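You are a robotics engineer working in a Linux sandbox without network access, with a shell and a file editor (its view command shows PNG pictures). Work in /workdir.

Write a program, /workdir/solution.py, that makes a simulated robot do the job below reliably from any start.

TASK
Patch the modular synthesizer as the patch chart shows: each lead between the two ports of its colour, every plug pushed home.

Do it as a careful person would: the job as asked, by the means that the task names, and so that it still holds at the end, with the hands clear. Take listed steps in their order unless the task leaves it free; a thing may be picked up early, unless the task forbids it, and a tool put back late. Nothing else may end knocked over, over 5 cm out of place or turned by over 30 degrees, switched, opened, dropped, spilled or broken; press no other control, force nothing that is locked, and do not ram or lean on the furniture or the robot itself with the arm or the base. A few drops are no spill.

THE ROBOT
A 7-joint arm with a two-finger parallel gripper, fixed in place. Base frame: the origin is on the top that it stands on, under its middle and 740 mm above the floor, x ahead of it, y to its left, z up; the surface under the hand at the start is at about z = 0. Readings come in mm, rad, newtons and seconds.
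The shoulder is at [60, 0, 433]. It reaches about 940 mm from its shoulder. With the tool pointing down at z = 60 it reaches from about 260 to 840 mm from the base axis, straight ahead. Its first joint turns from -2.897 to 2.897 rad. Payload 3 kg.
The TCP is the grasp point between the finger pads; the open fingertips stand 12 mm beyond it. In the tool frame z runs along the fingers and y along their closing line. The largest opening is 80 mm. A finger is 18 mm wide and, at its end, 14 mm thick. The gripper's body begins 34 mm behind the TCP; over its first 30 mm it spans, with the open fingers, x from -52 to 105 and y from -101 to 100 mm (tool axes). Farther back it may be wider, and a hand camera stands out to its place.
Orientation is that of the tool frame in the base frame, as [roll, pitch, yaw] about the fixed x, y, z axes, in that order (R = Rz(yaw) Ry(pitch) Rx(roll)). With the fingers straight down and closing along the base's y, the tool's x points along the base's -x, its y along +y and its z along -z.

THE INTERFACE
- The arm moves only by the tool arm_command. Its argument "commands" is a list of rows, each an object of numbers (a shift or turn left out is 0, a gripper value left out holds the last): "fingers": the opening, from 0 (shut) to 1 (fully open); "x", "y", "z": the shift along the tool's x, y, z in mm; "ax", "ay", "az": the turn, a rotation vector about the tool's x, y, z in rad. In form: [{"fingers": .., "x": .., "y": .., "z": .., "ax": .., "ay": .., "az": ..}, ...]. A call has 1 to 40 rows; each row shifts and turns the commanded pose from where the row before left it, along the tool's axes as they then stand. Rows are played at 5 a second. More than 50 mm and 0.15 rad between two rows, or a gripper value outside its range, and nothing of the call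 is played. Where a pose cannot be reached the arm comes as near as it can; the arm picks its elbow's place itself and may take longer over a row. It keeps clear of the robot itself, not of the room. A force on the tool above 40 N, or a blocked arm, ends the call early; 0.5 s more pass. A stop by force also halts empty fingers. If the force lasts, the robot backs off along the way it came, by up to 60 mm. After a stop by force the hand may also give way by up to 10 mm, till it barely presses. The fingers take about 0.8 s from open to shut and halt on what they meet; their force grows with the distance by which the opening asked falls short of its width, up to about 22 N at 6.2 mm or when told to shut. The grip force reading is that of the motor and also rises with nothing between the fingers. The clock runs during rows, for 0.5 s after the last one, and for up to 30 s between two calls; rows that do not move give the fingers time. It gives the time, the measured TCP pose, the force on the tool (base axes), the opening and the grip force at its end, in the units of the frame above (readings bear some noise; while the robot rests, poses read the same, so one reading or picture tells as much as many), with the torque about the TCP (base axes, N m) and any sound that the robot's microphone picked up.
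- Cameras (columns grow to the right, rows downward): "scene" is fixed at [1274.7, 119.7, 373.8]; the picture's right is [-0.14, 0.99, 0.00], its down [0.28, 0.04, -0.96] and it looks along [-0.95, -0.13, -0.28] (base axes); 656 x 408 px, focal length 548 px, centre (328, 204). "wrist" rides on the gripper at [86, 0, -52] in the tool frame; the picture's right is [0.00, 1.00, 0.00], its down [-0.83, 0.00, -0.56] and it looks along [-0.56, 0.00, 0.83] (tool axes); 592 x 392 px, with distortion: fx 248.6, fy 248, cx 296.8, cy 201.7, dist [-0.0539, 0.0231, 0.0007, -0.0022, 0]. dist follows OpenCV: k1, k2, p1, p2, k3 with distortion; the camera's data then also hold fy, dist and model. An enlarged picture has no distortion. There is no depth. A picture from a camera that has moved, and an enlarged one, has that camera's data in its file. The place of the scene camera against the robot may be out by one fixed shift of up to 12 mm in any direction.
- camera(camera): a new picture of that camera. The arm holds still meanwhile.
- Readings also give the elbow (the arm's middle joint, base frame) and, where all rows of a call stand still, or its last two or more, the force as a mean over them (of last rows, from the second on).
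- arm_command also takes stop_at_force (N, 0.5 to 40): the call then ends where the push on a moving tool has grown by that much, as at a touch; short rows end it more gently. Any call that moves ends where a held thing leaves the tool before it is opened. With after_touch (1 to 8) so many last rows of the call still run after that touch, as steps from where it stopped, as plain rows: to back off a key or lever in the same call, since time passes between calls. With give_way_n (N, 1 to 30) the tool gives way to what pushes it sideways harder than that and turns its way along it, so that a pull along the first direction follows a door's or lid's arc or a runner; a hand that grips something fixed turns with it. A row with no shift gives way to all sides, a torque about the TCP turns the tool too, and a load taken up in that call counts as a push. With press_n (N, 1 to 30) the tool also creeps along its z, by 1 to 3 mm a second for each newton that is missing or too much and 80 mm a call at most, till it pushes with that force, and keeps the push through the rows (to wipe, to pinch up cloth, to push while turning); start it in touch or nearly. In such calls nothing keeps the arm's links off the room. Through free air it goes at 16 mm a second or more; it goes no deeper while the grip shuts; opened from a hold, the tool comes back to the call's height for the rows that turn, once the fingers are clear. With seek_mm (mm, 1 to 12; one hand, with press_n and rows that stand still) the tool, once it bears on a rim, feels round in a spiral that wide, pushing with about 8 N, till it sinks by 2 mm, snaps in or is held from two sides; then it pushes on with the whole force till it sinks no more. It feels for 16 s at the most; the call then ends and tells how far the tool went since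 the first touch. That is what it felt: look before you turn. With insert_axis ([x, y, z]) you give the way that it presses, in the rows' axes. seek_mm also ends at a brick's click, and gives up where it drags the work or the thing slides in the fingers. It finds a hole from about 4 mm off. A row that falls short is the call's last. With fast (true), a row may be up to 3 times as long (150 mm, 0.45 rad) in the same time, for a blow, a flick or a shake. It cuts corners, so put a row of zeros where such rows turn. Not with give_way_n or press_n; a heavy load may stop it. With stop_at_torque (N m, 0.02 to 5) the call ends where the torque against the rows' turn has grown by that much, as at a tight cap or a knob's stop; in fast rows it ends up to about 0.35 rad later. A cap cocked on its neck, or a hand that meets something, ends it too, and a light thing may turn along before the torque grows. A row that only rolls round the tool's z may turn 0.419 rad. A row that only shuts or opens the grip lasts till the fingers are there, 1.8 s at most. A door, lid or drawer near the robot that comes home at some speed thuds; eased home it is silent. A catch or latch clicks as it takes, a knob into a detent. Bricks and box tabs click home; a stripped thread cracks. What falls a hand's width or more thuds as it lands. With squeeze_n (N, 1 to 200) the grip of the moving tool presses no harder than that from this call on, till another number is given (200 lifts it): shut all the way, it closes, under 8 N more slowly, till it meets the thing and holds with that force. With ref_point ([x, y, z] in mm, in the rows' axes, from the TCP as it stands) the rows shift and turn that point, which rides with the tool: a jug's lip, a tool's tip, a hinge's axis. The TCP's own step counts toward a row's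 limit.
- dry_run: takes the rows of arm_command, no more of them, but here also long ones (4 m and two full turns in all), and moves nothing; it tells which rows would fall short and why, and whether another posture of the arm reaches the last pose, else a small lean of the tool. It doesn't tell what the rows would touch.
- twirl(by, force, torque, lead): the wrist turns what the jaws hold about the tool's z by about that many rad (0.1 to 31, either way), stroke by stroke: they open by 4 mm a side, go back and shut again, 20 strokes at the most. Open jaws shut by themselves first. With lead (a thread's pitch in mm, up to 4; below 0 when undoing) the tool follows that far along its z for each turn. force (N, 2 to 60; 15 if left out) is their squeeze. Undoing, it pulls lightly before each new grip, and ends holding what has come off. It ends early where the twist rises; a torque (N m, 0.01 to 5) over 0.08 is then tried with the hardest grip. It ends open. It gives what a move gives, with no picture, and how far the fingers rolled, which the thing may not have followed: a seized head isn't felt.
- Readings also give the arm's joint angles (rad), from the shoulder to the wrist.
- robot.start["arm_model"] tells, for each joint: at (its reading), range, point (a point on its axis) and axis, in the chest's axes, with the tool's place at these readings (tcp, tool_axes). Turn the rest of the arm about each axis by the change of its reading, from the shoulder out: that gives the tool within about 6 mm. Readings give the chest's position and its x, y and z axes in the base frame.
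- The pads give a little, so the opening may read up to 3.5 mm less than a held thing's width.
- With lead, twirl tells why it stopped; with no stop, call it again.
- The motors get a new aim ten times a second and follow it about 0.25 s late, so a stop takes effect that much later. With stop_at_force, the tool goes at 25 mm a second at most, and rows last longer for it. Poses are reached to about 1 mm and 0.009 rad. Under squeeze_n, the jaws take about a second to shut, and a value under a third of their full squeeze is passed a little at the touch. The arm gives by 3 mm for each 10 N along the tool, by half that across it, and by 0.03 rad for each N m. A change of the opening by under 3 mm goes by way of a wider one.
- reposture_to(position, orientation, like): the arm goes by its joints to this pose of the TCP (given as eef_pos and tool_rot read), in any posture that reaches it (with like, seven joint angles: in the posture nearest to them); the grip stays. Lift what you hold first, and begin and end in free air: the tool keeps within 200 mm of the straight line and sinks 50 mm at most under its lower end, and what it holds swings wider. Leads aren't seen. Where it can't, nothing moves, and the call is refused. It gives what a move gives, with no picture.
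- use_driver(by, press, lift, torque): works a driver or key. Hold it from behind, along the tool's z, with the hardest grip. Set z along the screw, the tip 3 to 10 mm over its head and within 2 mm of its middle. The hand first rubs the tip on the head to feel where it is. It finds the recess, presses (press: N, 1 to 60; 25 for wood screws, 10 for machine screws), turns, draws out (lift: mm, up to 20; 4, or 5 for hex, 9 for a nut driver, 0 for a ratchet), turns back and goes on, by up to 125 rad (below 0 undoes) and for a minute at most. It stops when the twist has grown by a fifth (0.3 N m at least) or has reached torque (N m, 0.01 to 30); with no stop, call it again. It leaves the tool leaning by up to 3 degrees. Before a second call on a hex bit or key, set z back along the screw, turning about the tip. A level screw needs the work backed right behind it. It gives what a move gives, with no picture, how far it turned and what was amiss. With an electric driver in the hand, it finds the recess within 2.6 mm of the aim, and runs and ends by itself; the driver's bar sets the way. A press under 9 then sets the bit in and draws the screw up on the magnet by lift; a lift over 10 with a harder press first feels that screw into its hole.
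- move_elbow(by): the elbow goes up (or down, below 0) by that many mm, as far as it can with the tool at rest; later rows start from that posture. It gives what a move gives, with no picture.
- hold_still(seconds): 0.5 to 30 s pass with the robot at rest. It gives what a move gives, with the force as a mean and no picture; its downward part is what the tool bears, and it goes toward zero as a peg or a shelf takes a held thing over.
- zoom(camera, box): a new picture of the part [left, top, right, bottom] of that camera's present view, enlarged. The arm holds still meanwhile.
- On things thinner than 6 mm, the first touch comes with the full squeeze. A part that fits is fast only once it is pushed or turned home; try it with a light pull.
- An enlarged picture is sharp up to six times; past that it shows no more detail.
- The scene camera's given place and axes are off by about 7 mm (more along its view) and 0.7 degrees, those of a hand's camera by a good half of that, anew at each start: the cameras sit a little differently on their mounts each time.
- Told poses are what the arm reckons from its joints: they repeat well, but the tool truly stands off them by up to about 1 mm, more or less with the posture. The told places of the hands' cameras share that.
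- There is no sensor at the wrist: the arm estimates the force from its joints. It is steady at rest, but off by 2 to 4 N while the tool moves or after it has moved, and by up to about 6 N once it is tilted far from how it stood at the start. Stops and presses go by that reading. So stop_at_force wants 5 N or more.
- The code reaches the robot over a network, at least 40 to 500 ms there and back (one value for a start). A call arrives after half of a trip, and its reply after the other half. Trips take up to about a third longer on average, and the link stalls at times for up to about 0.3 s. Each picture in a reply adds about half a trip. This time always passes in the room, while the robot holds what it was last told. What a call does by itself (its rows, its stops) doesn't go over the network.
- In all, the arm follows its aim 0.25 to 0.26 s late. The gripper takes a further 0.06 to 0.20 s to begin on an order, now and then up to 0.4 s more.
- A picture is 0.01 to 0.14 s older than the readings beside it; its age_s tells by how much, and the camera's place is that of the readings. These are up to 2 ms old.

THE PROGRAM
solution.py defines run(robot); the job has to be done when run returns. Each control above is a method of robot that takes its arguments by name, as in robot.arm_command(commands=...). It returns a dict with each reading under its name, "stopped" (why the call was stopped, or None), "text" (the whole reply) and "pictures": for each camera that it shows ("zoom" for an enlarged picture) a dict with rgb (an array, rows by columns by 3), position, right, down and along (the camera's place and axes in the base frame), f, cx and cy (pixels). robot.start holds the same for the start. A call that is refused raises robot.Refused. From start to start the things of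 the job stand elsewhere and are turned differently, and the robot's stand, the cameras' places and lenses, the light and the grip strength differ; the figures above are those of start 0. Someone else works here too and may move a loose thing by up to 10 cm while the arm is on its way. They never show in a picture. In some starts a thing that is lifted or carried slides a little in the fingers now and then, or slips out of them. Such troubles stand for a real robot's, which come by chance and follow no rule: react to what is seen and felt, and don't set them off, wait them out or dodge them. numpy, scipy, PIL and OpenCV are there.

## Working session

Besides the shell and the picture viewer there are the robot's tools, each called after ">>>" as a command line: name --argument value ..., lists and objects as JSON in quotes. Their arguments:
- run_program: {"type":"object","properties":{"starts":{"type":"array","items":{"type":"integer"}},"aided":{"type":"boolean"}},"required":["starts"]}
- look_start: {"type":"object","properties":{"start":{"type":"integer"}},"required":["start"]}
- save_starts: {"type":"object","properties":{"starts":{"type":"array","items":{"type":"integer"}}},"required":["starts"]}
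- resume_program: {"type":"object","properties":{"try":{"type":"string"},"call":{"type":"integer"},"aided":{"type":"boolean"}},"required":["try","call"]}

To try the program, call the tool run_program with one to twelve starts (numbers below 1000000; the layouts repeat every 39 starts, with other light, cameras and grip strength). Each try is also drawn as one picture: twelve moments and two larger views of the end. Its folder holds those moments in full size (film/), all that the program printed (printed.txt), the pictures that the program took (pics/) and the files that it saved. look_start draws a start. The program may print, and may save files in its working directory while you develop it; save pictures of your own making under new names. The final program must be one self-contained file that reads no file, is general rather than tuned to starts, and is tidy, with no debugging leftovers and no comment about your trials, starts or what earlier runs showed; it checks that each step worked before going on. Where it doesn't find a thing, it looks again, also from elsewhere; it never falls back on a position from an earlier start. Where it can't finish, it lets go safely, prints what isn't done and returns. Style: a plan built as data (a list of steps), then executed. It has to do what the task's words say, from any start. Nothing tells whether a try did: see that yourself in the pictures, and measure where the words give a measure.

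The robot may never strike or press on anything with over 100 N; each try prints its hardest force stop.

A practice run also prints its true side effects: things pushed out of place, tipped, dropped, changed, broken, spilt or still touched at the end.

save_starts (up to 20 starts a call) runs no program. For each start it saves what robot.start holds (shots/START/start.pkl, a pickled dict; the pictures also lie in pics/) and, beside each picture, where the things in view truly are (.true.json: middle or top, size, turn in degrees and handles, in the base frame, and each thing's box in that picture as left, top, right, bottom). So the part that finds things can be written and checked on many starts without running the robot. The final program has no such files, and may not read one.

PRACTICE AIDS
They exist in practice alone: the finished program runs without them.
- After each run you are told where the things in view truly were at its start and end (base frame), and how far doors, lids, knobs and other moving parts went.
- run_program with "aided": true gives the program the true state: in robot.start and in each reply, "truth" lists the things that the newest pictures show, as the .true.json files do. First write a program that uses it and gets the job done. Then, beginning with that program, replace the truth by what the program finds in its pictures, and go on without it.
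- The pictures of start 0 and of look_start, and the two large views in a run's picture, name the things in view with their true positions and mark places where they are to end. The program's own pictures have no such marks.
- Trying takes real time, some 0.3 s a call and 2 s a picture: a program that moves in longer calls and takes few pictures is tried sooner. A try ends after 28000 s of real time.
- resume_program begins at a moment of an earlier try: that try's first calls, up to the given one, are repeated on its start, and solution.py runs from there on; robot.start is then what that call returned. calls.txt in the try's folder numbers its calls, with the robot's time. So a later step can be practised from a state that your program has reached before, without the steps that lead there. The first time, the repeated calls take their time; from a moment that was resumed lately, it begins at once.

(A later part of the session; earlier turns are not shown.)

```bash
cd /workdir; cat src/c_plugs.py src/d_arm.py
```

```text
# ---------------------------------------------------------------- plugs

class Silhouette:
    """One colour's patches in one view."""

    def __init__(self, view, colour, gains):
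        self.view = view
        doubled = cv2.resize(view.rgb, None, fx=2, fy=2, interpolation=cv2.INTER_CUBIC)
        field = colour_field(doubled, colour, gains, (view.focal[0] / 10) ** 2)
        self.field = cv2.GaussianBlur(field, (0, 0), 0.8) / 2

    def inset(self, points):
        """How far inside the patches the points appear, in mm at their own distance."""
        pixels, depth = self.view.project(points)
        spots = np.moveaxis(pixels[..., ::-1] * 2 + 0.5, -1, 0)
        return map_coordinates(self.field, spots, order=1, mode="nearest") * depth / self.view.focal[0]

    def shows(self, points):
        return self.view.shows(self.view.project(points)[0])


def outline(plug, eye):
    """Points on the plug's outline as seen from `eye`, and which of them aren't hidden by the barrel."""
    sight = eye - middle_of(plug)
    facing = unit(sight) @ plug.axis
    across = sight - plug.axis * (sight @ plug.axis)
    near = unit(across)
    side = np.cross(plug.axis, near)
    back = np.r_[np.linspace(1.5, BARREL_LENGTH - 2, 8), BARREL_LENGTH + np.array([3, 5.5, 8])]
    radius = np.where(back < BARREL_LENGTH, BARREL_RADIUS, np.interp(back, [BARREL_LENGTH, BODY_LENGTH], RELIEF_RADII))
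    lean = np.minimum(radius / np.linalg.norm(across), 0.9)
    middles = plug.front - np.outer(back, plug.axis) + np.outer(radius * lean, near)
    widths = np.outer(radius * np.sqrt(1 - lean ** 2), side)
    bulge = -np.sign((eye - plug.front) @ plug.axis)
    rim = [plug.front + BARREL_RADIUS * (bulge * np.cos(a) * near + np.sin(a) * side)
           for a in (-0.9, -0.7, -0.5, 0.5, 0.7, 0.9)]
    clear = (back < BARREL_LENGTH) | ((back - BARREL_LENGTH) * np.sqrt(1 - facing ** 2) > 4.5 * abs(facing) + 1)
    return np.vstack([middles + widths, middles - widths, rim]), np.r_[clear, clear, [True] * len(rim)]


def nudged(plug, x):
    """The plug shifted by x[:3] and turned about its middle by x[3:6]."""
    axis = turn(x[3:6]) @ plug.axis
    return Plug(middle_of(plug) + x[:3] + axis * BARREL_LENGTH / 2, axis)


def fit_plug(silhouettes, plug):
    """Fit the plug's outline to the views. Also gives the share of the outline that matches in each."""
    def errors(guess):
        result = []
        for silhouette in silhouettes:
            points, clear = outline(guess, silhouette.view.pose.at)
            result.append(np.where(clear & silhouette.shows(points), silhouette.inset(points), np.nan))
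        return np.array(result)

    def misfit(x):
        return np.r_[np.nan_to_num(errors(nudged(plug, x)) - x[6]).ravel(), x[:3] / 30, x[3:6] / 2, x[6] * 3]

    x = np.zeros(7)
    for scale in (1.5, 0.4):
        x = least_squares(misfit, x + 1e-3, loss="cauchy", f_scale=scale, x_scale=[1] * 3 + [0.07] * 3 + [1],
                          max_nfev=25).x
    error = np.abs(errors(nudged(plug, x)) - x[6])
    return nudged(plug, x), (error < 0.9).sum(1) / np.maximum(np.isfinite(error).sum(1), 15)


def sphere_directions(count):
    k = np.arange(count) + 0.5
    z = 1 - 2 * k / count
    return np.column_stack([np.sqrt(1 - z * z) * np.cos(2.39996 * k), np.sqrt(1 - z * z) * np.sin(2.39996 * k), z])


def find_plugs(silhouettes, wanted):
    """The plugs that all the views agree on, among the places for which `wanted` holds."""
    def thickness(points):
        insets = np.array([np.where(s.shows(points), s.inset(points), np.nan) for s in silhouettes])
        return np.where(np.isfinite(insets).sum(0) >= 2, np.fmin.reduce(insets, axis=0), -9)

    seeds = []
    for silhouette in silhouettes:
        spots = peaks(silhouette.field, 1.8, 10)
        if len(spots):
            rays = silhouette.view.rays((spots - 0.5) / 2)
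            points = silhouette.view.pose.at + rays[:, None] * np.arange(60, 520, 1.5)[:, None]
            thick = np.where(wanted(points), thickness(points), -9)
            thick = np.minimum(thick, 2 * BARREL_RADIUS + 2 - thick)
            seeds += [(t.max(), p[np.argmax(t)]) for t, p in zip(thick, points) if t.max() > 3]

    backs = np.array([-6, -3, 0, 3, 7, 13, 19, 23, 30, 35, 42])
    profile = np.array([-3, -3, 0, 3, 5, 5, 5, 5, 3.3, 2.7, 1.9])
    axes, shifts = sphere_directions(400), np.arange(4, 24, 3)
    plugs, tried = [], []
    for _, seed in sorted(seeds, key=lambda item: -item[0]):
        if len(tried) == 8 or any(np.linalg.norm(seed - p) < 9 for p in tried) \
                or any(np.linalg.norm(seed - middle_of(p)) < 16 for p in plugs):
            continue
        tried.append(seed)
        points = seed + axes[:, None, None] * (shifts[:, None] - backs)[..., None]
        cost = np.abs(np.maximum(thickness(points), -3) - profile).sum(-1)
        a, s = np.unravel_index(np.argmin(cost), cost.shape)
        fits = [fit_plug(silhouettes, Plug(seed + axes[a] * along, axes[a] * sense))
                for along, sense in ((shifts[s], 1), (shifts[s] - BARREL_LENGTH, -1))]
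        plug, shares = max(fits, key=lambda fit: fit[1].sum())
        trace("  cand", seed, plug.front, plug.axis, shares)  #DEV
        if np.sort(shares)[-2:].mean() > 0.72 and shares.mean() > 0.5 \
                and all(np.linalg.norm(middle_of(plug) - middle_of(p)) > 9 for p in plugs):
            plugs.append(plug)
    return plugs


def plug_edges(facing):
    """Edge points (along the axis from the front, to the eye's side, across), their outward directions and weights."""
    hidden = BARREL_RADIUS * abs(facing) / np.sqrt(1 - facing ** 2)
    sides = [(along, BARREL_RADIUS, 0.6) for along in np.linspace(-1.5, 2 - BARREL_LENGTH, 8)]
    sides += [(along, TIP_RADIUS, 0.6) for along in (2, 5, 8, 11) if facing > 0 or along > hidden + 1]
    sides += [(-BARREL_LENGTH - back, np.interp(back, [0, BODY_LENGTH - BARREL_LENGTH], RELIEF_RADII), 0.6)
              for back in (2, 5, 8) if facing < 0 or back > hidden + 1]
    edges = [([along, 0, side * radius], [0, 0, side], weight) for along, radius, weight in sides for side in (-1, 1)]
    for along, a in itertools.product((0, -BARREL_LENGTH), np.linspace(-1.05, 1.05, 7)):
        rim = np.array([0, np.cos(a), np.sin(a)])
        edges.append((rim * BARREL_RADIUS + [along, 0, 0], [np.sqrt(1 - facing ** 2), *(-facing * rim[1:])], 1))
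    if facing > 0 or TIP_LENGTH > hidden + 3:
        edges.append(([TIP_LENGTH, 0, 0], [1, 0, 0], 2))
    return [np.array(column, float) for column in zip(*edges)]


def fit_held(view, hand, held):
    """The plug between the fingers, in the tool frame, from the picture's edges."""
    sight = unit(hand.local(view.pose.at) - middle_of(held))
    near = unit((sight - held.axis * (sight @ held.axis)) * [1, 0, 1])
    axes = np.column_stack([held.axis, near, [0, 1, 0]])
    points, normals, weights = plug_edges(sight @ held.axis)
    pivot = np.array([-GRIP_SPOT, 0, 0])
    # A shift towards the camera barely shows, so it has to be well borne out.
    leeway = np.array([4, 1.2, 1.2, 0.1] if held.axis[0] > 0 else [0.6, 3, 1.2, 0.1])
    logs = np.log(view.rgb.astype(np.float32) + 12)

    def moved(points, x):
        """For each row of x: slid by its first three numbers, and turned between the pads by the last."""
        (along, aside, across), cos, sin = (points - pivot).T, np.cos(x[:, 3:]), np.sin(x[:, 3:])
        turned = np.stack([along * cos - aside * sin, along * sin + aside * cos, across + 0 * cos], -1)
        return held.front + (turned + pivot + x[:, None, :3]) @ axes.T

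    def scores(x, image, width):
        pixels = [view.project(hand.place(moved(points + normals * side * width, x)))[0].astype(np.float32) for side in (-1, 1)]
        inner, outer = (cv2.remap(image, p[..., 0], p[..., 1], cv2.INTER_LINEAR, borderMode=cv2.BORDER_REPLICATE) for p in pixels)
        contrast = np.linalg.norm(inner - outer, axis=-1)
        return (contrast / (contrast + 0.35)) @ weights / weights.sum() - 0.02 * np.hypot(np.linalg.norm(x / leeway, axis=1), 0.3)

    best = np.zeros(4)
    for spans, counts, blur, width in (((9, 6, 1.2, 0.4), (23, 15, 5, 15), 2.0, 0.55), ((1.2, 1.2, 0.4, 0.08), (9, 9, 5, 9), 1.2, 0.3),
                                       ((0.4, 0.5, 0.12, 0.03), (9, 9, 5, 9), 1.0, 0.2)):
        grid = best + np.array(list(itertools.product(*(np.linspace(-s, s, n) for s, n in zip(spans, counts)))))
        score = scores(grid, cv2.GaussianBlur(logs, (0, 0), blur), width)
        best = grid[np.argmax(score)]
    trace("held", best[:3], np.degrees(best[3]), score.max())  #DEV
    global _edges; _edges = view.project(hand.place(moved(points, best[None])))[0][0]  #DEV
    front, ahead = moved(np.array([[0.0, 0, 0], [1, 0, 0]]), best[None] * [1, 1, 0, 1])[0]
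    return Plug(front, ahead - front)


# ---------------------------------------------------------------- the arm

def hand_axes(heading, tilt):
    """The camera's side of the hand faces `heading`; `tilt` swings the fingers from straight down to that side."""
    return axes_from(level(heading) * np.sin(tilt) - UP * np.cos(tilt), level(heading) * np.cos(tilt) + UP * np.sin(tilt))


def heading_of(hand):
    return azimuth(hand.axes[:, 1]) + np.pi / 2


def tilt_of(hand):
    return np.arctan2(hand.axes[:, 2] @ level(heading_of(hand)), -hand.axes[2, 2])


def hub_for(hand, swing=0.0, tilted=False):
    """A pose above this one and above everything on the table, where the arm is at ease."""
    axes = hand_axes(heading_of(hand) + swing, np.clip(tilt_of(hand), -0.85, 0.85) if tilted else 0)
    wrist = (hand.at - axes[:, 2] * WRIST_LENGTH) * [1, 1, 0]
    outwards = np.clip(np.linalg.norm(wrist), 400, 660) - np.linalg.norm(wrist)
    return Pose(hand.at + unit(wrist) * outwards, axes).at_height(HUB_HEIGHT)


def hubs_for(hand):
    """Hubs with their costs; the others are for when the wrist can't reach the first."""
    return [(abs(swing) / 2 + tilted / 4, hub_for(hand, swing, tilted)) for swing in (0, -0.8, 0.8) for tilted in (False, True)]


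def poses_along(path, step):
    """Even steps from the path's first pose through the others, the first left out."""
    poses = []
    for start, goal in zip(path, path[1:]):
        swing = turn_of(goal.axes @ start.axes.T)
        count = np.ceil(max(np.linalg.norm(goal.at - start.at) / step, np.linalg.norm(swing) / min(0.14, step / 180), 1))
        poses += [between(start, goal, share) for share in np.arange(1, count + 1) / count]
    return poses


def excess(amount, scale):
    """A cost that is 0 up to an amount of 0 and 1 at `scale`."""
    return (np.maximum(amount, 0) / scale) ** 2


class Linkage:
    """The arm's joints. It works on many postures at once, one in each row."""

    # Balls round the links: a blend of elbow, wrist and flange, a shift along the sixth axis, a radius.
    BALLS = np.array([[1, 0, 0, 0, 90], [0.7, 0.3, 0, 0, 65], [0.45, 0.55, 0, 45, 65], [0.2, 0.8, 0, 75, 50],
                      [0, 1, 0, 75, 58], [0, 1, 0, 0, 58], [0, 0.5, 0.5, 0, 60]])

    def __init__(self, start):
        model = {name: np.array(value) for name, value in start["arm_model"].items()}
        self.zero, self.limits, self.axes = model["at"], model["range"], model["axis"]
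        self.points = model["point"] + start["chest position"]
        self.tool = Pose(model["tcp"] + start["chest position"], model["tool_axes"].T)
        self.skews = np.cross(np.eye(3), (self.axes / np.linalg.norm(self.axes, axis=1, keepdims=True))[:, None])

    def forward(self, joints):
        """The tool's place and axes, and each joint's point and axis."""
        angles = (joints - self.zero)[..., None, None]
        turns = np.eye(3) + np.sin(angles) * self.skews + (1 - np.cos(angles)) * (self.skews @ self.skews)
        axes, shift = np.tile(np.eye(3), (len(joints), 1, 1)), np.zeros((len(joints), 3))
        points, directions = [], []
        for k in range(7):
            points.append(axes @ self.points[k] + shift)
            directions.append(axes @ self.axes[k])
            axes = axes @ turns[:, k]
            shift = points[-1] - axes @ self.points[k]
        return axes @ self.tool.at + shift, axes @ self.tool.axes, np.stack(points, 1), np.stack(directions, 1)

    def towards(self, joints, goal, most=np.inf):
        """The least change of the joints towards the goal, and how far off they were."""
        at, axes, points, directions = self.forward(joints)
        jacobian = np.concatenate([np.cross(directions, at[:, None] - points) / 300, directions], -1)
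        swing = goal.axes @ axes.transpose(0, 2, 1)
        miss = np.column_stack([(goal.at - at) / 300, (swing - swing.transpose(0, 2, 1))[:, [2, 0, 1], [1, 2, 0]] / 2])
        size = np.linalg.norm(miss, axis=1)
        miss = miss * np.minimum(1, most / (size + 1e-9))[:, None]
        weights = np.linalg.solve(jacobian.transpose(0, 2, 1) @ jacobian + 1e-4 * np.eye(6), miss[..., None])
        return joints + (jacobian @ weights)[..., 0], size

    def postures(self, goal):
        """Postures that reach the goal, with the elbow in various places."""
        joints = np.array([[azimuth(goal.at) + swing, lean, -swing, 2.1, 0, 1, wrist] for swing, lean, wrist in
                           itertools.product(np.linspace(-1.5, 1.5, 9), (-0.5, 0.2, 0.9), (-3, -0.8, 1.4))])
        for _ in range(25):
            joints, miss = self.towards(joints, goal, most=0.3)
        joints = wrapped(joints, self.limits.mean(1) - np.pi)
        aligned = (self.forward(joints)[1] * goal.axes).sum((1, 2)) > 2.9
        distinct = []
        for posture in joints[aligned & (miss < 0.003) & (self.margins(joints) > 0.1)]:
            if all(np.abs(posture - other).max() > 0.22 for other in distinct):
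                distinct.append(posture)
        return np.reshape(distinct, (-1, 7))

    def margins(self, joints):
        return np.minimum(joints - self.limits[:, 0], self.limits[:, 1] - joints).min(-1)

    def follow(self, joints, path):
        """The joints at each step of the path, as the arm would move them."""
        track = [joints]
        for pose in poses_along(path, 35):
            track.append(self.towards(track[-1], pose)[0])
        return np.array(track)

    def strain(self, track, room):
        """For each posture: about 0 where the track is easy, more near limits and obstacles, infinite past them."""
        _, _, points, directions = self.forward(track.reshape(-1, 7))
        balls = self.BALLS[:, :3] @ points[:, [3, 5, 6]] + self.BALLS[:, 3:4] * directions[:, None, 5]
        gaps = room.gaps(balls) - self.BALLS[:, 4]
        for side in (-75, 75):  # the shoulder's housing
            housing = self.points[0] + side * directions[:, None, 1]
            gaps[:, 3:] = np.minimum(gaps[:, 3:], np.linalg.norm(balls[:, 3:] - housing, axis=-1) - self.BALLS[3:, 4] - 80)
        gap = gaps.min(1).reshape(track.shape[:2]).min(0)
        elbow = points[:, 3, 2].reshape(track.shape[:2]).min(0)
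        margin, jump = self.margins(track).min(0), np.abs(np.diff(track, axis=0)).max((0, 2))
        cost = excess(50 - gap, 25) + excess(0.35 - margin, 0.15) + excess(jump - 0.3, 0.15) + excess(700 - elbow, 200)
        self.last = np.column_stack([gap, margin, np.minimum(track - self.limits[:, 0], self.limits[:, 1] - track).min(0).argmin(1) + 1, jump, elbow])[np.argmin(np.where((gap > 5) & (margin > 0.06) & (jump < 0.7), cost, np.inf))] if len(gap) else 0  #DEV
        return np.where((gap > 5) & (margin > 0.06) & (jump < 0.7), cost, np.inf)


class Arm:
    """Moves, fingers and the wrist camera."""

    def __init__(self, robot):
        self.robot, self.state = robot, robot.start
        self.linkage = Linkage(robot.start)
        self.mount = self.pose.inverse() @ View(robot.start["pictures"]["wrist"]).told
        self.correction = np.zeros(6)

    @property
    def pose(self):
        return Pose(np.array(self.state["eef_pos"], float), Rotation.from_euler("xyz", self.state["tool_rot"]).as_matrix())

    @property
    def joints(self):
        return np.array([self.state["joint angles"]], float)

    @property
    def opening(self):
        return self.state["gripper_width"]

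    def command(self, rows, **options):
        self.state = self.robot.arm_command(commands=rows, **options)
        return self.state["stopped"]

    def move(self, *goals, step=45, opening=None):
        poses = [self.pose] + poses_along([self.pose, *goals], step)
        expected = self.linkage.follow(self.joints, [self.pose, *goals])[-1, 0]  #DEV
        moves = [a.inverse() @ b for a, b in zip(poses, poses[1:])]
        rows = [dict(zip(("x", "y", "z", "ax", "ay", "az"), map(float, np.r_[move.at, turn_of(move.axes)]))) for move in moves]
        if opening is not None:
            rows[0]["fingers"] = opening / 80
        for first in range(0, len(rows), 40):
            if self.command(rows[first:first + 40]):
                trace("STOP", self.state["stopped"], self.pose.at)  #DEV
                raise Setback(f"a move was stopped ({self.state['stopped']})")
        miss = self.pose.inverse() @ goals[-1]
        trace("  move", goals[-1].at.round(), len(rows), "miss %.1f %.3f" % (np.linalg.norm(miss.at), np.linalg.norm(turn_of(miss.axes))), "F %.0f" % np.linalg.norm(self.state["ft_force"]), self.joints[0], "dq %.2f" % np.abs(expected - self.joints[0]).max())  #DEV
        if np.linalg.norm(miss.at) > 8 or np.linalg.norm(turn_of(miss.axes)) > 0.08:
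            raise Setback("a pose is out of reach")

    def strain(self, path, room):
        """The strain of going through these poses from where the arm stands."""
        return self.linkage.strain(self.linkage.follow(self.joints, [self.pose, *path]), room)[0]

    def back_along(self, path):
        """Go back to the path's first pose from wherever on it the hand is."""
        nearest = np.argmin([np.linalg.norm(pose.at - self.pose.at) for pose in path])
        self.move(*path[nearest::-1], step=20)

    def reposture(self, pose, like):
        """Go to the pose by the joints; tells whether the robot found a way."""
        try:
            self.state = self.robot.reposture_to(position=pose.at.tolist(), like=like.tolist(),
                                                 orientation=Rotation.from_matrix(pose.axes).as_euler("xyz").tolist())
        except self.robot.Refused:
            trace("  refused", self.joints[0], like)  #DEV
            return False
        trace("  reposture", like, self.joints[0] - like, self.state["stopped"], self.pose.at - pose.at)  #DEV
        if self.state["stopped"]:
            raise Setback(f"a move was stopped ({self.state['stopped']})")
        return True

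    def prepare(self, before, after, room):
        """Go from hub to hub, to the first pose, in the posture from which the poses before and after the hardest are easiest."""
        linkage, hub, path = self.linkage, before[0], before + after
        postures = linkage.follow(linkage.postures(before[-1]), before[::-1])[-1]
        track = self.joints + np.linspace(0, 1, 31)[:, None, None] * (postures - self.joints)
        places = linkage.forward(track.reshape(-1, 7))[0].reshape(31, -1, 3)
        stray = np.linalg.norm(places - np.linspace(self.pose.at, hub.at, 31)[:, None], axis=-1).max(0)
        change = np.minimum(linkage.strain(track, room) / 4, 5) + 0.7 + (stray / 120) ** 2
        costs, straight = linkage.strain(linkage.follow(postures, path), room) + change, self.strain(path, room)
        trace("  prepare", straight, costs.min(initial=np.inf), stray[np.argmin(costs)] if len(costs) else 0)  #DEV
        if any(self.reposture(hub, postures[k]) for k in np.argsort(costs)[:5] if costs[k] < straight):
            return
        if not np.isfinite(straight):
            raise Setback("the way ahead is out of reach")
        self.move(hub)

    def fingers(self, opening):
        self.command([{"fingers": opening / 80}])

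    def press_down(self, force, **options):
        """Creep straight down until the tool pushes with that force; tells whether a snap was heard."""
        self.command([{}] * 3, press_n=force, insert_axis=[float(v) for v in -self.pose.axes[2]], **options)
        trace("press", force, options, self.state["stopped"], [l for l in self.state["text"].split("\n") if "heard" in l or "touch" in l])  #DEV
        return "snap" in self.state["text"]

    def looking(self, eye, heading, pitch=0.0):
        """The hand pose that puts the camera at `eye`, looking down or by `pitch` towards the heading."""
        along = self.mount.axes[:, 2]
        axes = hand_axes(heading, pitch - np.arctan2(along[0], along[2]))
        return Pose(np.asarray(eye, float) - axes @ self.mount.at, axes)

    def look(self):
        return View(self.robot.camera(camera="wrist")["pictures"]["wrist"], self.correction)

    def look_between_fingers(self, spot):
        """An enlarged view of a tool-frame spot, and the hand's pose when it was taken."""
        lens = View(self.robot.start["pictures"]["wrist"])
        lens.pose = self.mount
        size = np.array(lens.rgb.shape[1::-1], float)
        half = size / 6.5
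        middle = np.clip(lens.project(spot)[0], half, size - half)
        reply = self.robot.zoom(camera="wrist", box=[float(v) for v in np.r_[middle - half, middle + half]])
        view = View(reply["pictures"]["zoom"], self.correction)
        return view, view.told @ self.mount.inverse()
```

```bash
cd /workdir; cat src/e_plan.py
```

```text
# ---------------------------------------------------------------- room for the hand

def box_surface(low, high, spacing):
    ticks = [np.linspace(a, b, int(np.ceil((b - a) / spacing)) + 1) for a, b in zip(low, high)]
    points = np.array(list(itertools.product(*ticks)))
    return points[(np.isclose(points, low) | np.isclose(points, high)).any(1)]


def box_distance(points, low, high):
    low, high = np.asarray(low), np.asarray(high)
    beyond = [np.maximum(low[..., k] - points[..., k], points[..., k] - high[..., k]) for k in range(3)]
    return np.sqrt(sum(np.maximum(b, 0) ** 2 for b in beyond)) + np.minimum(np.max(beyond, axis=0), 0)


def beads(start, end, radius):
    """A rod as balls: rows of x, y, z and radius."""
    return np.column_stack([np.linspace(start, end, 6), np.full(6, radius)])


def arch(start, end):
    """Points on a cable that stands between two jacks."""
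    t = np.linspace(0, np.pi, 21)[:, None]
    rise = np.sqrt(max(CABLE_LENGTH ** 2 - 1.5 * np.sum((end - start) ** 2), 0)) / 3.5
    return start + (end - start) * (1 - np.cos(t)) / 2 + UP * (BODY_LENGTH + rise * np.sin(t))


BODY_POINTS = np.vstack([box_surface(low, high, 14 if high[2] > -100 else 45) for low, high in BODY_BOXES])
FINGER_POINTS = np.vstack([box_surface(low, high, 9) for low, high in FINGER_BOXES])


class Room:
    """What the hand and the arm have to keep clear of: blocks, rigid balls and the cables of patched leads."""

    def __init__(self, panel=None, chart=None, filled=(), leads=(), loose=(), floor=MAT_THICKNESS):
        self.panel, base = panel, Pose(np.zeros(3), np.eye(3))
        self.blocks = [(base, [-2000, -2000, -100], [2000, 2000, floor]), *((base, low, high) for low, high in STAND_BOXES)]
        self.blocks += [block for block in ((panel, CASE_LOW, CASE_HIGH), (chart, CARD_LOW, CARD_HIGH)) if block[0]]
        if panel:
            self.jacks = [panel.place(jack_spot(port)) for port in filled]
            self.balls = np.vstack(
                [beads(spot, spot + UP * (KNOB_HEIGHT - 6), KNOB_RADIUS) for spot in panel.place(knob_spots())]
                + [beads(spot, spot + UP * BODY_LENGTH, BARREL_RADIUS) for spot in self.jacks]
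                + [beads(plug.front, plug.front - plug.axis * BARREL_LENGTH, BARREL_RADIUS) for plug in loose])
            self.cables = np.vstack([[-UP * 999]] + [arch(*panel.place([jack_spot(port) for port in ports])) for ports in leads])

    def gaps(self, points):
        """The distance of each point from the nearest block."""
        return np.min([box_distance(frame.local(points), low, high) for frame, low, high in self.blocks], axis=0)

    def crowding(self, hands):
        """For each pose: 0 with ample room, more as it gets tight, infinite where the hand would touch a rigid thing."""
        at, axes = np.array([hand.at for hand in hands])[:, None], np.array([hand.axes for hand in hands])

        def from_boxes(points, boxes):
            return box_distance(((points - at) @ axes)[:, :, None], boxes[:, 0], boxes[:, 1]).min(-1)

        fingers, body = (np.minimum(self.gaps(at + points @ axes.transpose(0, 2, 1)).min(1),
                                    (from_boxes(self.balls[:, :3], boxes) - self.balls[:, 3]).min(1))
                         for points, boxes in ((FINGER_POINTS, FINGER_BOXES), (BODY_POINTS, BODY_BOXES)))
        cables = from_boxes(self.cables, np.vstack([BODY_BOXES, FINGER_BOXES])).min(1)
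        cost = excess(14 - body, 5) + excess(5 - fingers, 5) + excess(12 - cables, 16)
        return np.where((fingers > 0.5) & (body > 2), cost, np.inf)

    def crowding_along(self, path):
        return self.crowding([pose for pose in poses_along(path, 40) if pose.at[2] < 290] or path[-1:]).max()


# ---------------------------------------------------------------- grips and routes

Grip = namedtuple("Grip", "cost plug hand held")
Route = namedtuple("Route", "grip side descent lift carry leaving")

# Angles in degrees between plug and fingers, with their costs. Above 0 the tip points to the camera's side.
SLANTS = {36: 0.4, 40: 0.1, 43: 0, 48: 0.1, 54: 0.4, 60: 1, -45: 3, -54: 2.5, -62: 2.2, -72: 2, -84: 2}
# Angles in degrees from the synthesizer's front at which a lead's free end may be laid, with their costs.
TRAILS = {0: 0, -15: 0.4, 15: 0.4, -30: 1.2, 30: 1.2, -50: 3, 50: 3, -80: 5}


def held_plug(slant, depth):
    """A plug in the tool frame, at `slant` to the fingers, whose corner reaches `depth` past its axis."""
    axis = np.array([np.sin(abs(slant)), np.cos(slant)])
    point = FINGER_CORNER * [-1, 1] - depth * np.array([-axis[1], axis[0]])
    enters, leaves = (-FINGER_CORNER[0] - point[0]) / axis[0], np.min((FINGER_CORNER - point) / axis)
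    x, z = point + axis * ((enters + leaves) / 2 + GRIP_SPOT)
    return Plug(np.array([x * np.sign(slant), 0, z]), np.array([np.sin(slant), 0, np.cos(slant)]))


def hand_holding(held, plug, side):
    """The hand pose at which `held` coincides with `plug`, the hand leaning out to `side` of it."""
    return Pose(plug.front, axes_from(plug.axis, side)) @ Pose(held.front, axes_from(held.axis, -UP)).inverse()


def hand_over(held, spot, side):
    """The hand pose at which the held plug stands upright with its tip at the spot."""
    return hand_holding(held, Plug(spot + UP * TIP_LENGTH, -UP), side)


def grips_for(plug, room):
    """Ways to take hold of a loose plug: rolled round it, or a little askew, so that the pads turn it as they shut."""
    upper, spot = unit(UP - plug.axis * plug.axis[2] + 1e-6), plug.front - plug.axis * GRIP_SPOT
    if abs(plug.axis[2]) > 0.7:
        stances = [(roll, 0) for roll in range(-180, 180, 30)]
    else:
        stances = [(0, 0), (-12, 0), (12, 0), (-25, 0), (25, 0), (0, -14), (0, 14)]
    depths, grips = np.array([9, 7, 5.2, 4.2, 3.4]), []
    for (slant, penalty), (roll, skew) in itertools.product(SLANTS.items(), stances):
        axis = turn(upper * np.radians(skew)) @ plug.axis
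        helds = [held_plug(np.radians(slant), depth) for depth in depths]
        hands = [hand_holding(held, Plug(spot + axis * GRIP_SPOT, axis), turn(axis * np.radians(roll)) @ upper) for held in helds]
        costs = room.crowding(hands) + penalty + (depths[0] - depths) / 4 + (roll / 40) ** 2 + abs(skew) / 7
        best = np.argmin(costs)
        grips.append(Grip(costs[best], plug, hands[best], helds[best]))
    return [grip for grip in grips if np.isfinite(grip.cost)]


def swing_between(start, goal):
    return wrapped(heading_of(goal) - heading_of(start))


def free_carries(held, jack, side, room):
    """Paths for a lead's first plug: set the hanging end down, then draw the plug to above the jack."""
    for (angle, cost), reach, swing in itertools.product(TRAILS.items(), (220, 175), (0, -0.6, 0.6, -1.2, 1.2)):
        trail, first_side = turn(UP * np.radians(angle)) @ -room.panel.axes[:, 1], turn(UP * swing) @ side
        if max(trail @ side, trail @ first_side) > 0.35 or not 290 < np.linalg.norm((jack + trail * 150)[:2]) < 740:
            continue
        landing = jack + trail * reach
        start = landing + first_side * 55 - UP * (room.gaps(landing + UP * 20) - 20).clip(0, PANEL_HEIGHT - MAT_THICKNESS)
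        crossed = [np.linalg.norm(np.linspace(jack, landing, 12) - spot, axis=1).min() for spot in room.jacks]
        rest = room.panel.local(jack + trail * 135)
        cost += excess(45 - np.array(crossed), 22).sum() + (220 - reach) / 60 + abs(swing) * 0.7
        cost += excess(70 - box_distance(rest, CASE_LOW, CASE_HIGH), 15) if rest[1] < CASE_LOW[1] + 20 or abs(rest[0]) > 150 else 0
        yield cost, [hand_over(held, start + UP * 180, first_side), hand_over(held, start + UP * 120, first_side),
                     hand_over(held, jack + (start - jack) * [0.4, 0.4, 0] + UP * 40, turn(UP * swing * 0.3) @ side),
                     hand_over(held, jack + UP * 25, side)]


def tethered_carries(grip, jack, side, room, anchor):
    """Paths for a lead's second plug, within the cable's reach of the first."""
    forwards = -room.panel.axes[:, 1]
    lifted = grip.hand.shifted(UP * 35 + unit((anchor - grip.plug.front) * [1, 1, 0]) * 8)
    for out, height in itertools.product((0, 70), (55, 160)):
        ending = [hand_over(grip.held, spot, side) for spot in (jack + side * 60 + UP * height, jack + side * 10 + UP * 40, jack + UP * 25)]
        middle = between(lifted, ending[0]).shifted(forwards * out)
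        path = [lifted, middle.at_height(max(ending[0].at[2], lifted.at[2]))] + ending
        span = max(np.linalg.norm(pose.place(grip.held.front - grip.held.axis * BODY_LENGTH) - anchor - UP * BODY_LENGTH) for pose in path)
        yield out / 100 + height / 200 + excess(span - 0.75 * CABLE_LENGTH, 15), path


def ways_out(hand, room):
    """From a plug that was let go to a hub, with their costs."""
    back, farther = (hand.shifted(-hand.axes[:, 2] * by) for by in (45, 130))
    clear = farther if room.crowding([farther])[0] < 0.2 else back.shifted(UP * 70)
    ways = [(cost, [back, clear, between(clear, hub).at_height(max(clear.at[2], 270)), hub]) for cost, hub in hubs_for(hand)]
    return [(cost + room.crowding_along(way), way) for cost, way in ways]


def ways_in(hand, room):
    """From a hub down to a grip, with their costs; the last pose but one is for a last look at the plug."""
    near = hand.shifted(unit(UP - hand.axes[:, 2]) * 70)
    ways = [(cost, [hub, Pose(near.at, between(near, hub).axes).at_height(max(near.at[2] + 20, 220)), near, hand])
            for cost, hub in hubs_for(hand)]
    return [(cost + room.crowding_along(way[:3]), way) for cost, way in ways]


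class Planner:
    """A best-first search for the way to grip one of the plugs and bring it to the jack.

    `anchor` is the jack of the lead's other end, if that is in. Each stage checks one more part of a route
    and yields what may follow, with the least that it can cost. The arm's joints are followed outwards from
    the seated plug, for each posture that reaches it.
    """

    def __init__(self, linkage, room, jack, anchor):
        self.linkage, self.room, self.jack, self.anchor = linkage, room, jack, anchor
        self.sides = [turn(UP * angle) @ room.panel.axes[:, 1] for angle in np.radians(np.arange(0, 360, 10))]
        self.slants, self.crowdings, self.stances = set(), {}, {}

    def best_route(self, plugs):
        order, queue = itertools.count(), []
        found = [(grip.cost, partial(self.take, grip)) for plug in plugs for grip in grips_for(plug, self.room)]
        for count in range(900):
            for cost, stage in found:
                if np.isfinite(cost):
                    heapq.heappush(queue, (cost, next(order), stage))
            if not queue:
                break
            cost, _, stage = heapq.heappop(queue)
            if isinstance(stage, Route):
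                trace("route", "slant %.0f" % np.degrees(np.arctan2(stage.grip.held.axis[0], stage.grip.held.axis[2])), "lean %.0f" % np.degrees(wrapped(azimuth(stage.side) - azimuth(self.room.panel.axes[:, 1]))), "cost %.1f grip %.1f" % (cost, stage.grip.cost), "n", count, "via", self.room.panel.local(stage.carry[-4].at - self.jack + self.room.panel.at).round(), np.degrees(swing_between(stage.carry[-1], stage.carry[-4])).round())  #DEV
                return stage
            found = stage()
        trace("route none", count)  #DEV
        raise Setback("no way was found to grip the plug and bring it to its jack")

    def strains(self, postures, path):
        track = self.linkage.follow(postures, path)
        return self.linkage.strain(track, self.room), track[-1]

    def take(self, grip):
        """Check the way to the grip. A first plug needs only the best grip of each slant."""
        slant, postures = tuple(grip.held.axis), self.linkage.postures(grip.hand)
        if slant in self.slants or not len(postures):
            return
        cost, descent = min(((cost + self.strains(postures, way[::-1])[0].min(), way) for cost, way in ways_in(grip.hand, self.room)),
                            key=lambda item: item[0])
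        if np.isfinite(cost):
            yield grip.cost + cost, partial(self.lean, grip.cost + cost, grip, descent)

    def lean(self, cost, grip, descent):
        """Choose the side that the hand leans to at the jack."""
        slant = tuple(grip.held.axis)
        if slant in self.slants:
            return
        if self.anchor is None:
            self.slants.add(slant)
        hands = [hand_over(grip.held, self.jack - UP * TIP_LENGTH, side) for side in self.sides]
        if tuple(grip.held.front) not in self.crowdings:
            self.crowdings[tuple(grip.held.front)] = self.room.crowding(hands)
        for side, seated, crowding in zip(self.sides, hands, self.crowdings[tuple(grip.held.front)]):
            total = cost + crowding + (swing_between(grip.hand, seated) / (4 if self.anchor is None else 1)) ** 2
            yield total, partial(self.seat, total, Route(grip, side, descent, [], None, [seated]))

    def seat(self, cost, route):
        """Check the way out from the jack, and choose the carry."""
        (seated,), stance = route.leaving, tuple(np.r_[route.grip.held.axis, route.side])
        if stance not in self.stances:
            postures, ways = self.linkage.postures(seated), ways_out(seated, self.room)
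            strains = np.array([extra + self.strains(postures, [seated] + way)[0] for extra, way in ways])
            easy = np.isfinite(strains).any(0)
            self.stances[stance] = postures[easy], strains.min(0)[easy], [ways[k][1] for k in strains.argmin(0)[easy]]
        postures, strains, exits = self.stances[stance]
        if self.anchor is None:
            carries = free_carries(route.grip.held, self.jack, route.side, self.room)
        else:
            carries = tethered_carries(route.grip, self.jack, route.side, self.room, self.anchor)
        for extra, carry in carries if len(postures) else []:
            costs = cost + extra + strains
            yield costs.min(), partial(self.carry, costs, route._replace(carry=carry), postures, exits)

    def carry(self, costs, route, postures, exits):
        """Check the carry, and choose the hub that the arm comes from."""
        crowding = self.room.crowding_along(route.carry)
        if not np.isfinite(crowding):
            return
        strains, postures = self.strains(postures, route.leaving + route.carry[::-1])
        costs, hand = costs + crowding + strains / 2, route.grip.hand
        if self.anchor is None:
            hub, above = route.descent[:2]
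            lift = [hand.shifted(UP * 40), Pose(hand.at, above.axes).at_height(200), hub]
            starts = [(extra, [hub], route._replace(lift=lift, carry=[hub] + route.carry)) for extra, hub in hubs_for(route.carry[0])]
        else:
            starts = [(0, way, route._replace(descent=way)) for _, way in ways_in(hand, self.room)] if np.isfinite(costs).any() else []
        for extra, way, whole in starts:
            yield costs.min() + extra, partial(self.begin, costs + extra, whole, postures, exits, way + route.carry[:1])

    def begin(self, costs, route, postures, exits, way):
        costs = costs + self.strains(postures, way[::-1])[0] / 2
        yield costs.min(), route._replace(leaving=route.leaving + exits[np.argmin(costs)])
```

```bash
cd /workdir; cat src/f_job.py; cat dev/hooks.py dev/build.sh dev/log.sh
```

```text
# ---------------------------------------------------------------- the job

Step = namedtuple("Step", "action arguments")


class Job:
    """What is known of the scene, and the actions that the plan's steps name."""

    def __init__(self, robot):
        self.arm = Arm(robot)
        self.panel = self.chart = self.gains = None
        self.patch = {}    # colour -> its two ports
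        self.filled = {}   # port -> colour
        self.loose = {}    # colour -> loose plugs as last seen

    def jack(self, port):
        return self.panel.place(jack_spot(port))

    @property
    def backwards(self):
        return azimuth(self.panel.axes[:, 1])

    @property
    def table(self):
        return self.panel.at[2] - PANEL_HEIGHT if self.panel else 0.0

    def room(self, but=None):
        leads = [ports for ports in self.patch.values() if all(port in self.filled for port in ports)]
        loose = [plug for colour, plugs in self.loose.items() if colour != but for plug in plugs]
        bottoms = [min(plug.front[2], middle_of(plug)[2]) - BARREL_RADIUS for plug in self.loose.get(but, [])]
        off_mat = bottoms and max(bottoms) < self.table + MAT_THICKNESS / 2
        return Room(self.panel, self.chart, self.filled, leads, loose, self.table + (0 if off_mat else MAT_THICKNESS))

    def look_from(self, poses):
        """A view from each of the poses; the arm comes and goes by way of a hub."""
        arm, views = self.arm, []
        first, last = (pose if pose.at[2] > HUB_HEIGHT else hub_for(pose, tilted=True) for pose in (poses[0], poses[-1]))
        arm.prepare([first, poses[0]], [*poses[1:], last], self.room())
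        for pose in poses:
            arm.move(pose, opening=0)
            views.append(arm.look())
        arm.move(last)
        return views

    # -- survey

    def find_panel(self):
        arm = self.arm
        arm.move(arm.pose.at_height(max(arm.pose.at[2], HUB_HEIGHT)), opening=0)
        facing, best = azimuth(arm.pose.at), (0.0, None)
        for offset in np.radians([0, -45, 45, -90, 90]):
            bearing = np.clip(facing + offset, -2.4, 2.4)
            view, = self.look_from([Pose(level(bearing) * 370 + UP * 450, hand_axes(bearing + np.pi, 0.1))])
            best = max(best, match_panel(view), key=lambda match: match[0])
            trace("match", best[0], best[1] and best[1].at)  #DEV
            if best[0] > 0.66:
                break
        if best[0] < 0.5:
            raise Setback("the synthesizer wasn't found")
        view, = self.look_from([arm.looking(best[1].at + UP * 330, azimuth(best[1].at) + np.pi)])
        score, panel = match_panel(view)
        trace("match", score, panel and panel.at)  #DEV
        if score < 0.55:
            raise Setback("the synthesizer wasn't found")
        self.panel = panel
        return view

    def survey(self):
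        arm = self.arm
        views = [self.find_panel()]
        views += self.look_from([arm.looking(self.panel.place(eye), self.backwards + swing, pitch) for eye, swing, pitch in (
            ((0, -70, 290), 0, 0), ((90, -70, 300), 0.25, 0.65), ((0, -20, 330), 0, 0.75), ((-90, -70, 300), -0.25, 0.65),
            ((-130, -110, 270), -0.3, 0.15), ((130, -110, 270), 0.3, 0.15))])
        for reach in (14, 4):
            self.panel, arm.correction = adjust_panel(views, self.panel, arm.correction, reach)
        self.gains = white_gains(views[:2], self.panel)
        face, readings = find_chart(views[2:5], self.panel), []
        for view in views[2:5]:
            with contextlib.suppress(Setback):
                readings.append(read_chart(view, face, self.gains))
        if not readings or any(patch != readings[0][0] for patch, _ in readings):
            raise Setback("the chart couldn't be read")
        self.patch, self.chart = readings[0]
        for colour in self.patch:
            self.loose[colour] = self.loose_plugs([views[1]] + views[5:], colour)[0]
            trace(colour, [self.panel.local(p.front) for p in self.loose[colour]])  #DEV

    # -- finding loose plugs

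    def loose_plugs(self, views, colour):
        taken = [self.jack(port) + UP * 18 for port, owner in self.filled.items() if owner == colour]
        bare = Room(self.panel, self.chart, floor=self.table)

        def wanted(points):
            free = [np.linalg.norm(points - spot, axis=-1) > 22 for spot in taken]
            return np.all([bare.gaps(points) > 2.5, points[..., 2] < self.panel.at[2] + 90,
                           self.chart.local(points)[..., 2] > 10] + free, axis=0)

        silhouettes = [Silhouette(view, colour, self.gains) for view in views]
        return [plug for plug in find_plugs(silhouettes, wanted) if wanted(middle_of(plug))], silhouettes

    def viewpoints(self, spot):
        """Three poses for a look at the spot from above, clear of the patched leads."""
        middle = self.panel.local(level(azimuth(spot)) * np.clip(np.linalg.norm(spot[:2]), 420, 640))
        height = 200 if middle[1] < -70 else 270
        first = 85 if self.panel.local(self.arm.pose.at)[0] > middle[0] else -85
        return [self.arm.looking(self.panel.place([middle[0] + aside, min(middle[1], 0) + ahead, height + up]), self.backwards)
                for aside, ahead, up in ((first, 10, 0), (0, -55, 35), (-first, 10, 0))]

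    def search(self, colour):
        """The loose plugs of that colour: first where they are expected, then all about the synthesizer."""
        places = [self.panel.place([x, y, 0]) for y in (-130, 0) for x in (0, -170, 170)]
        if self.loose[colour]:
            expected = np.mean([middle_of(plug) for plug in self.loose[colour]], axis=0)
            places = [expected] + sorted(places, key=lambda place: np.linalg.norm(place - expected))
        for place in places:
            plugs, silhouettes = self.loose_plugs(self.look_from(self.viewpoints(place)), colour)
            if plugs:
                self.loose[colour] = plugs
                return plugs, silhouettes
        raise Setback(f"no loose {colour} plug was found")

    # -- one plug

    def pick(self, colour, route, silhouettes):
        arm, (_, plug, hand, held) = self.arm, route.grip
        arm.move(*route.descent[1:-1], opening=OPENING)
        closer, shares = fit_plug(silhouettes + [Silhouette(arm.look(), colour, self.gains)], plug)
        trace("pick", colour, self.panel.local(plug.front), plug.axis @ self.panel.axes, "refit", closer.front - plug.front, shares, "held", held.front)  #DEV
        if shares[-1] < 0.5:
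            raise Setback(f"the {colour} plug has moved")
        hand = Pose(closer.front, axes_from(closer.axis, hand.axes[:, 1])) @ Pose(plug.front, axes_from(plug.axis, hand.axes[:, 1])).inverse() @ hand
        arm.move(hand.shifted(unit(arm.pose.at - hand.at) * 14), step=25)
        arm.move(hand, step=8)
        snapshot(self, "grip")  #DEV
        arm.fingers(0)
        trace("grip", arm.opening, arm.pose.at - hand.at)  #DEV
        if not 8.3 < arm.opening < 12:
            raise Setback(f"the fingers missed the {colour} plug's barrel")

    def measure(self, colour, held):
        if self.arm.opening < 7:
            raise Setback(f"the {colour} plug slipped out of the fingers")
        return fit_held(*self.arm.look_between_fingers(held.front - held.axis * 10), held)

    def push_home(self, colour, jack, nominal, side, rise):
        """Take a new, unstrained grip of a plug that stands `rise` above home, and push; tells whether it is home."""
        arm = self.arm
        arm.fingers(BARREL_RADIUS * 2 + 7)
        arm.move(hand_over(nominal, jack + UP * (rise - TIP_LENGTH), side), step=8)
        arm.fingers(0)
        snapped = arm.press_down(22)
        rise = (arm.pose.place(self.measure(colour, nominal).front) - jack)[2]
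        trace("regrip", rise, snapped)  #DEV
        return snapped or rise < 0.8

    def insert(self, colour, jack, nominal, side, room):
        """Feel for the jack; further tries aim nearer and farther, the way that the camera judges worst."""
        arm = self.arm
        for offset in (0, 0, 5, -5, 9, -9):
            held = self.measure(colour, nominal)
            aim = jack + side * offset
            if not np.isfinite(room.crowding([hand_over(held, aim - UP * 5, side)])[0]):
                raise Setback(f"the {colour} plug has slid too far in the fingers")
            arm.move(hand_over(held, aim + UP * 10, side), step=12)
            arm.move(hand_over(held, aim + UP * 2.5, side), step=8)
            snapshot(self, "aim")  #DEV
            before = arm.pose.place(held.front) - jack  #DEV
            snapped = arm.press_down(15, seek_mm=4.5)
            rise = (arm.pose.place(held.front) - jack)[2]
            trace("seek", before @ self.panel.axes, (arm.pose.place(held.front) - jack) @ self.panel.axes, snapped)  #DEV
            if snapped and rise < 2.5:
                return
            if rise < 7.5:
                if arm.press_down(24) or self.push_home(colour, jack, nominal, side, max(rise, 0)):
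                    return
            arm.move(arm.pose.shifted(UP * (TIP_LENGTH + 25 - rise)), step=12)
        raise Setback(f"the {colour} plug didn't go home")

    def put_back(self, route, room, carried):
        """Take a plug that is still in the fingers back to where it lay."""
        arm = self.arm
        arm.fingers(0)
        if arm.opening < 2:
            return
        if route.lift and carried:
            arm.back_along(route.carry)
            arm.prepare(route.lift[::-1], [], room)
        arm.back_along([route.grip.hand.shifted(UP * 4)] + (route.lift or route.carry))

    def plug_in(self, colour, port):
        arm, jack = self.arm, self.jack(port)
        other = next(p for p in self.patch[colour] if p != port)
        anchor = self.jack(other) if other in self.filled else None
        plugs, silhouettes = self.search(colour)
        room = self.room(but=colour)
        route = Planner(arm.linkage, room, jack, anchor).best_route(plugs)
        if route.lift:
            arm.prepare(route.descent, route.lift, room)
        else:
            arm.prepare(route.descent + route.carry + route.leaving[:1], route.leaving[1:], room)
        self.pick(colour, route, silhouettes)
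        carried = False
        try:
            if route.lift:
                arm.move(*route.lift, step=30)
                arm.prepare(route.carry + route.leaving[:1], route.leaving[1:], room)
                carried = True
                arm.move(route.carry[1], step=25)
            snapshot(self, "carry")  #DEV
            arm.move(*route.carry[2 if route.lift else 0:], step=18)
            self.insert(colour, jack, route.grip.held, route.side, room)
        except Setback as setback:  #DEV
            trace("TROUBLE", setback)  #DEV
            snapshot(self, "setback")  #DEV
            self.put_back(route, room, carried)  #DEV
            raise  #DEV
        except Setback:
            self.put_back(route, room, carried)
            raise
        self.filled[port] = colour
        trail = unit((route.carry[-4].at - route.side * 55 - jack) * [1, 1, 0])
        self.loose[colour] = [Plug(jack + trail * 150 - UP * 30, trail)] if anchor is None else []
        snapshot(self, "in")  #DEV
        self.withdraw()
        snapshot(self, "done")  #DEV

    def withdraw(self):
        """Let go and rise to a hub."""
        arm = self.arm
        arm.fingers(OPENING)
        if self.chart and arm.pose.at[2] < HUB_HEIGHT - 20:
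            room = self.room()
            _, leaving = min(ways_out(arm.pose, room), key=lambda way: min(way[0], 99) + min(arm.strain(way[1], room), 99))
            arm.move(leaving[0], step=15)
            arm.move(*leaving[1:], step=35)

    def inspect(self):
        self.look_from([self.arm.looking(self.panel.place(eye), self.backwards + swing, pitch) for eye, swing, pitch in (
            ((110, -130, 200), 0.3, 0.55), ((0, -150, 170), 0, 0.7), ((-110, -130, 200), -0.3, 0.55), ((0, -20, 280), 0, 0))])


def build_plan(patch):
    """Work from right to left, each lead's back-row plug first, and put no plug before a jack that is still to be filled."""
    plan = []
    for colour, ports in sorted(patch.items(), key=lambda item: (-item[1][1].column, -item[1][0].column)):
        ports = sorted(ports, key=lambda port: (-port.row, -abs(jack_spot(port)[0])))
        in_the_way = [Port(port.column, FRONT) for port in ports if port.row == BACK]
        place = next((k for k, step in enumerate(plan) if step.arguments[1] in in_the_way), len(plan))
        plan[place:place] = [Step("plug_in", (colour, port)) for port in ports]
    return plan + [Step("inspect", ())]


def attempt(job, step, tries=3):
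    for _ in range(tries):
        try:
            checkpoint(job, step)  #DEV
            return getattr(job, step.action)(*step.arguments) or True
        except Setback as setback:
            trace("SETBACK", setback)  #DEV
            snapshot(job, "setback")  #DEV
            with contextlib.suppress(Setback):
                job.withdraw()
    return False


def run(robot):
    job = Job(robot)
    if not attempt(job, Step("survey", ())):
        print("not done: survey")
        return
    for step in build_plan(job.patch):
        if not attempt(job, step):
            print("not done:", step)
            break


# ---- development hooks
import time, traceback, pickle, os
np.set_printoptions(precision=2, suppress=True, linewidth=200)
_lines = []; _count = [0]; _t0 = time.time(); _calls = [0]
def trace(*a):
    _lines.append(" ".join(str(round(float(x), 3) if isinstance(x, (float, np.floating)) else x) for x in a).replace("array", "").replace("np.float64", ""))
    open("log.txt", "w").write("\n".join(_lines) + "\n")
def snapshot(job, name):
    if name not in SNAPS or job.panel is None: return
    r = job.arm.robot; pic = r.start["pictures"]["scene"]; P = job.panel.place([0, -50, 20]); d = P - pic["position"]; H, W = pic["rgb"].shape[:2]
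    z = d @ pic["along"]; u = pic["cx"] + pic["f"] * (d @ pic["right"]) / z; v = pic["cy"] + pic["f"] * (d @ pic["down"]) / z
    w = min(W, 520 * pic["f"] / z); h = w * H / W; u = np.clip(u, w / 2, W - w / 2); v = np.clip(v, h / 2, H - h / 2)
    im = r.zoom(camera="scene", box=[float(x) for x in (u - w / 2, v - h / 2, u + w / 2, v + h / 2)])["pictures"]["zoom"]["rgb"]
    _count[0] += 1; cv2.imwrite("s%02d_%s.png" % (_count[0], name), im[:, :, ::-1]); trace("snap", _count[0], name)
def _plain(x):
    if isinstance(x, dict): return {_plain(k): _plain(v) for k, v in x.items()}
    if isinstance(x, (Pose, Plug, Port)): return (type(x).__name__, tuple(x))
    if isinstance(x, (list, tuple)): return type(x)(_plain(v) for v in x)
    return x
def _rich(x):
    if isinstance(x, dict): return {_rich(k): _rich(v) for k, v in x.items()}
    if isinstance(x, tuple) and len(x) == 2 and isinstance(x[0], str) and x[0] in ("Pose", "Plug", "Port"): return globals()[x[0]](*x[1])
    if isinstance(x, (list, tuple)): return type(x)(_rich(v) for v in x)
    return x
def checkpoint(job, step):
    trace("STEP", step.action, *[a if isinstance(a, str) else "%d%s" % (a[0], "FB"[a[1]]) if isinstance(a, Port) else a for a in step.arguments], job.arm.state["clock"], "call", _calls[0])
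    state = {k: v for k, v in vars(job).items() if k != "arm"}
    pickle.dump(dict(job=_plain(state), correction=job.arm.correction, state={k: v for k, v in job.arm.state.items() if k != "pictures"}), open("state%04d.pkl" % _calls[0], "wb"))
class Counting:
    def __init__(self, robot, start): self._r, self.start, self.Refused = robot, start, robot.Refused
    def __getattr__(self, name):
        def call(**k):
            try: reply = getattr(self._r, name)(**k)
            finally: _calls[0] += 1
            if "heard" in reply["text"] and "press_n" not in k: trace("HEARD", [l for l in reply["text"].split("\n") if "heard" in l])
            return reply
        return call
_run, _Job = run, Job
def run(robot):
    global Job
    try:
        if RESUME:
            folder, call = RESUME; saved = pickle.load(open("/workdir/runs/%s/state%04d.pkl" % (folder, call), "rb")); _calls[0] = call
            start = pickle.load(open("/workdir/runs/%s/start.pkl" % folder, "rb"))
            def Job(r):
                job = _Job(r); vars(job).update(_rich(saved["job"])); job.arm.correction = saved["correction"]; job.arm.state = saved["state"]
                job.survey = lambda: None
                return job
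        else: start = robot.start
        pickle.dump(dict(start), open("start.pkl", "wb"))
        _run(Counting(robot, start))
    except Exception: trace(traceback.format_exc())
    trace("real time", time.time() - _t0)
#!/bin/bash
# dev/build.sh dev "snap names" [run_folder call] | final
cd /workdir
if [ "$1" = final ]; then cat src/[a-z]_*.py | grep -v '#DEV$' > solution.py
else cat src/[a-z]_*.py dev/hooks.py > solution.py; echo "SNAPS = '$2'.split()" >> solution.py
 if [ -n "$3" ]; then echo "RESUME = ('$3', $4)" >> solution.py; else echo "RESUME = None" >> solution.py; fi; fi
python3 -c "import ast;ast.parse(open('solution.py').read())" && wc -l solution.py
#!/bin/bash
grep -v '  cand\|  move\|^read\|^adjust\|^match\|  prepare\|^chart\|  reposture\|^\(red\|orange\|yellow\|green\|blue\|purple\) \[' /workdir/runs/$1/log.txt | sed 's/stopped in row 3: it sank and bears again, or is held from two sides; the commanded pose is now the measured one/SANK/; s/; the commanded pose is now the measured one//; s/the tool went since the first touch//; s/{.seek_mm.: 4.5}//' | awk '/^snap/{printf "[%s%s] ", $2, $3; next}{print}' | cut -c1-${2:-170}
```

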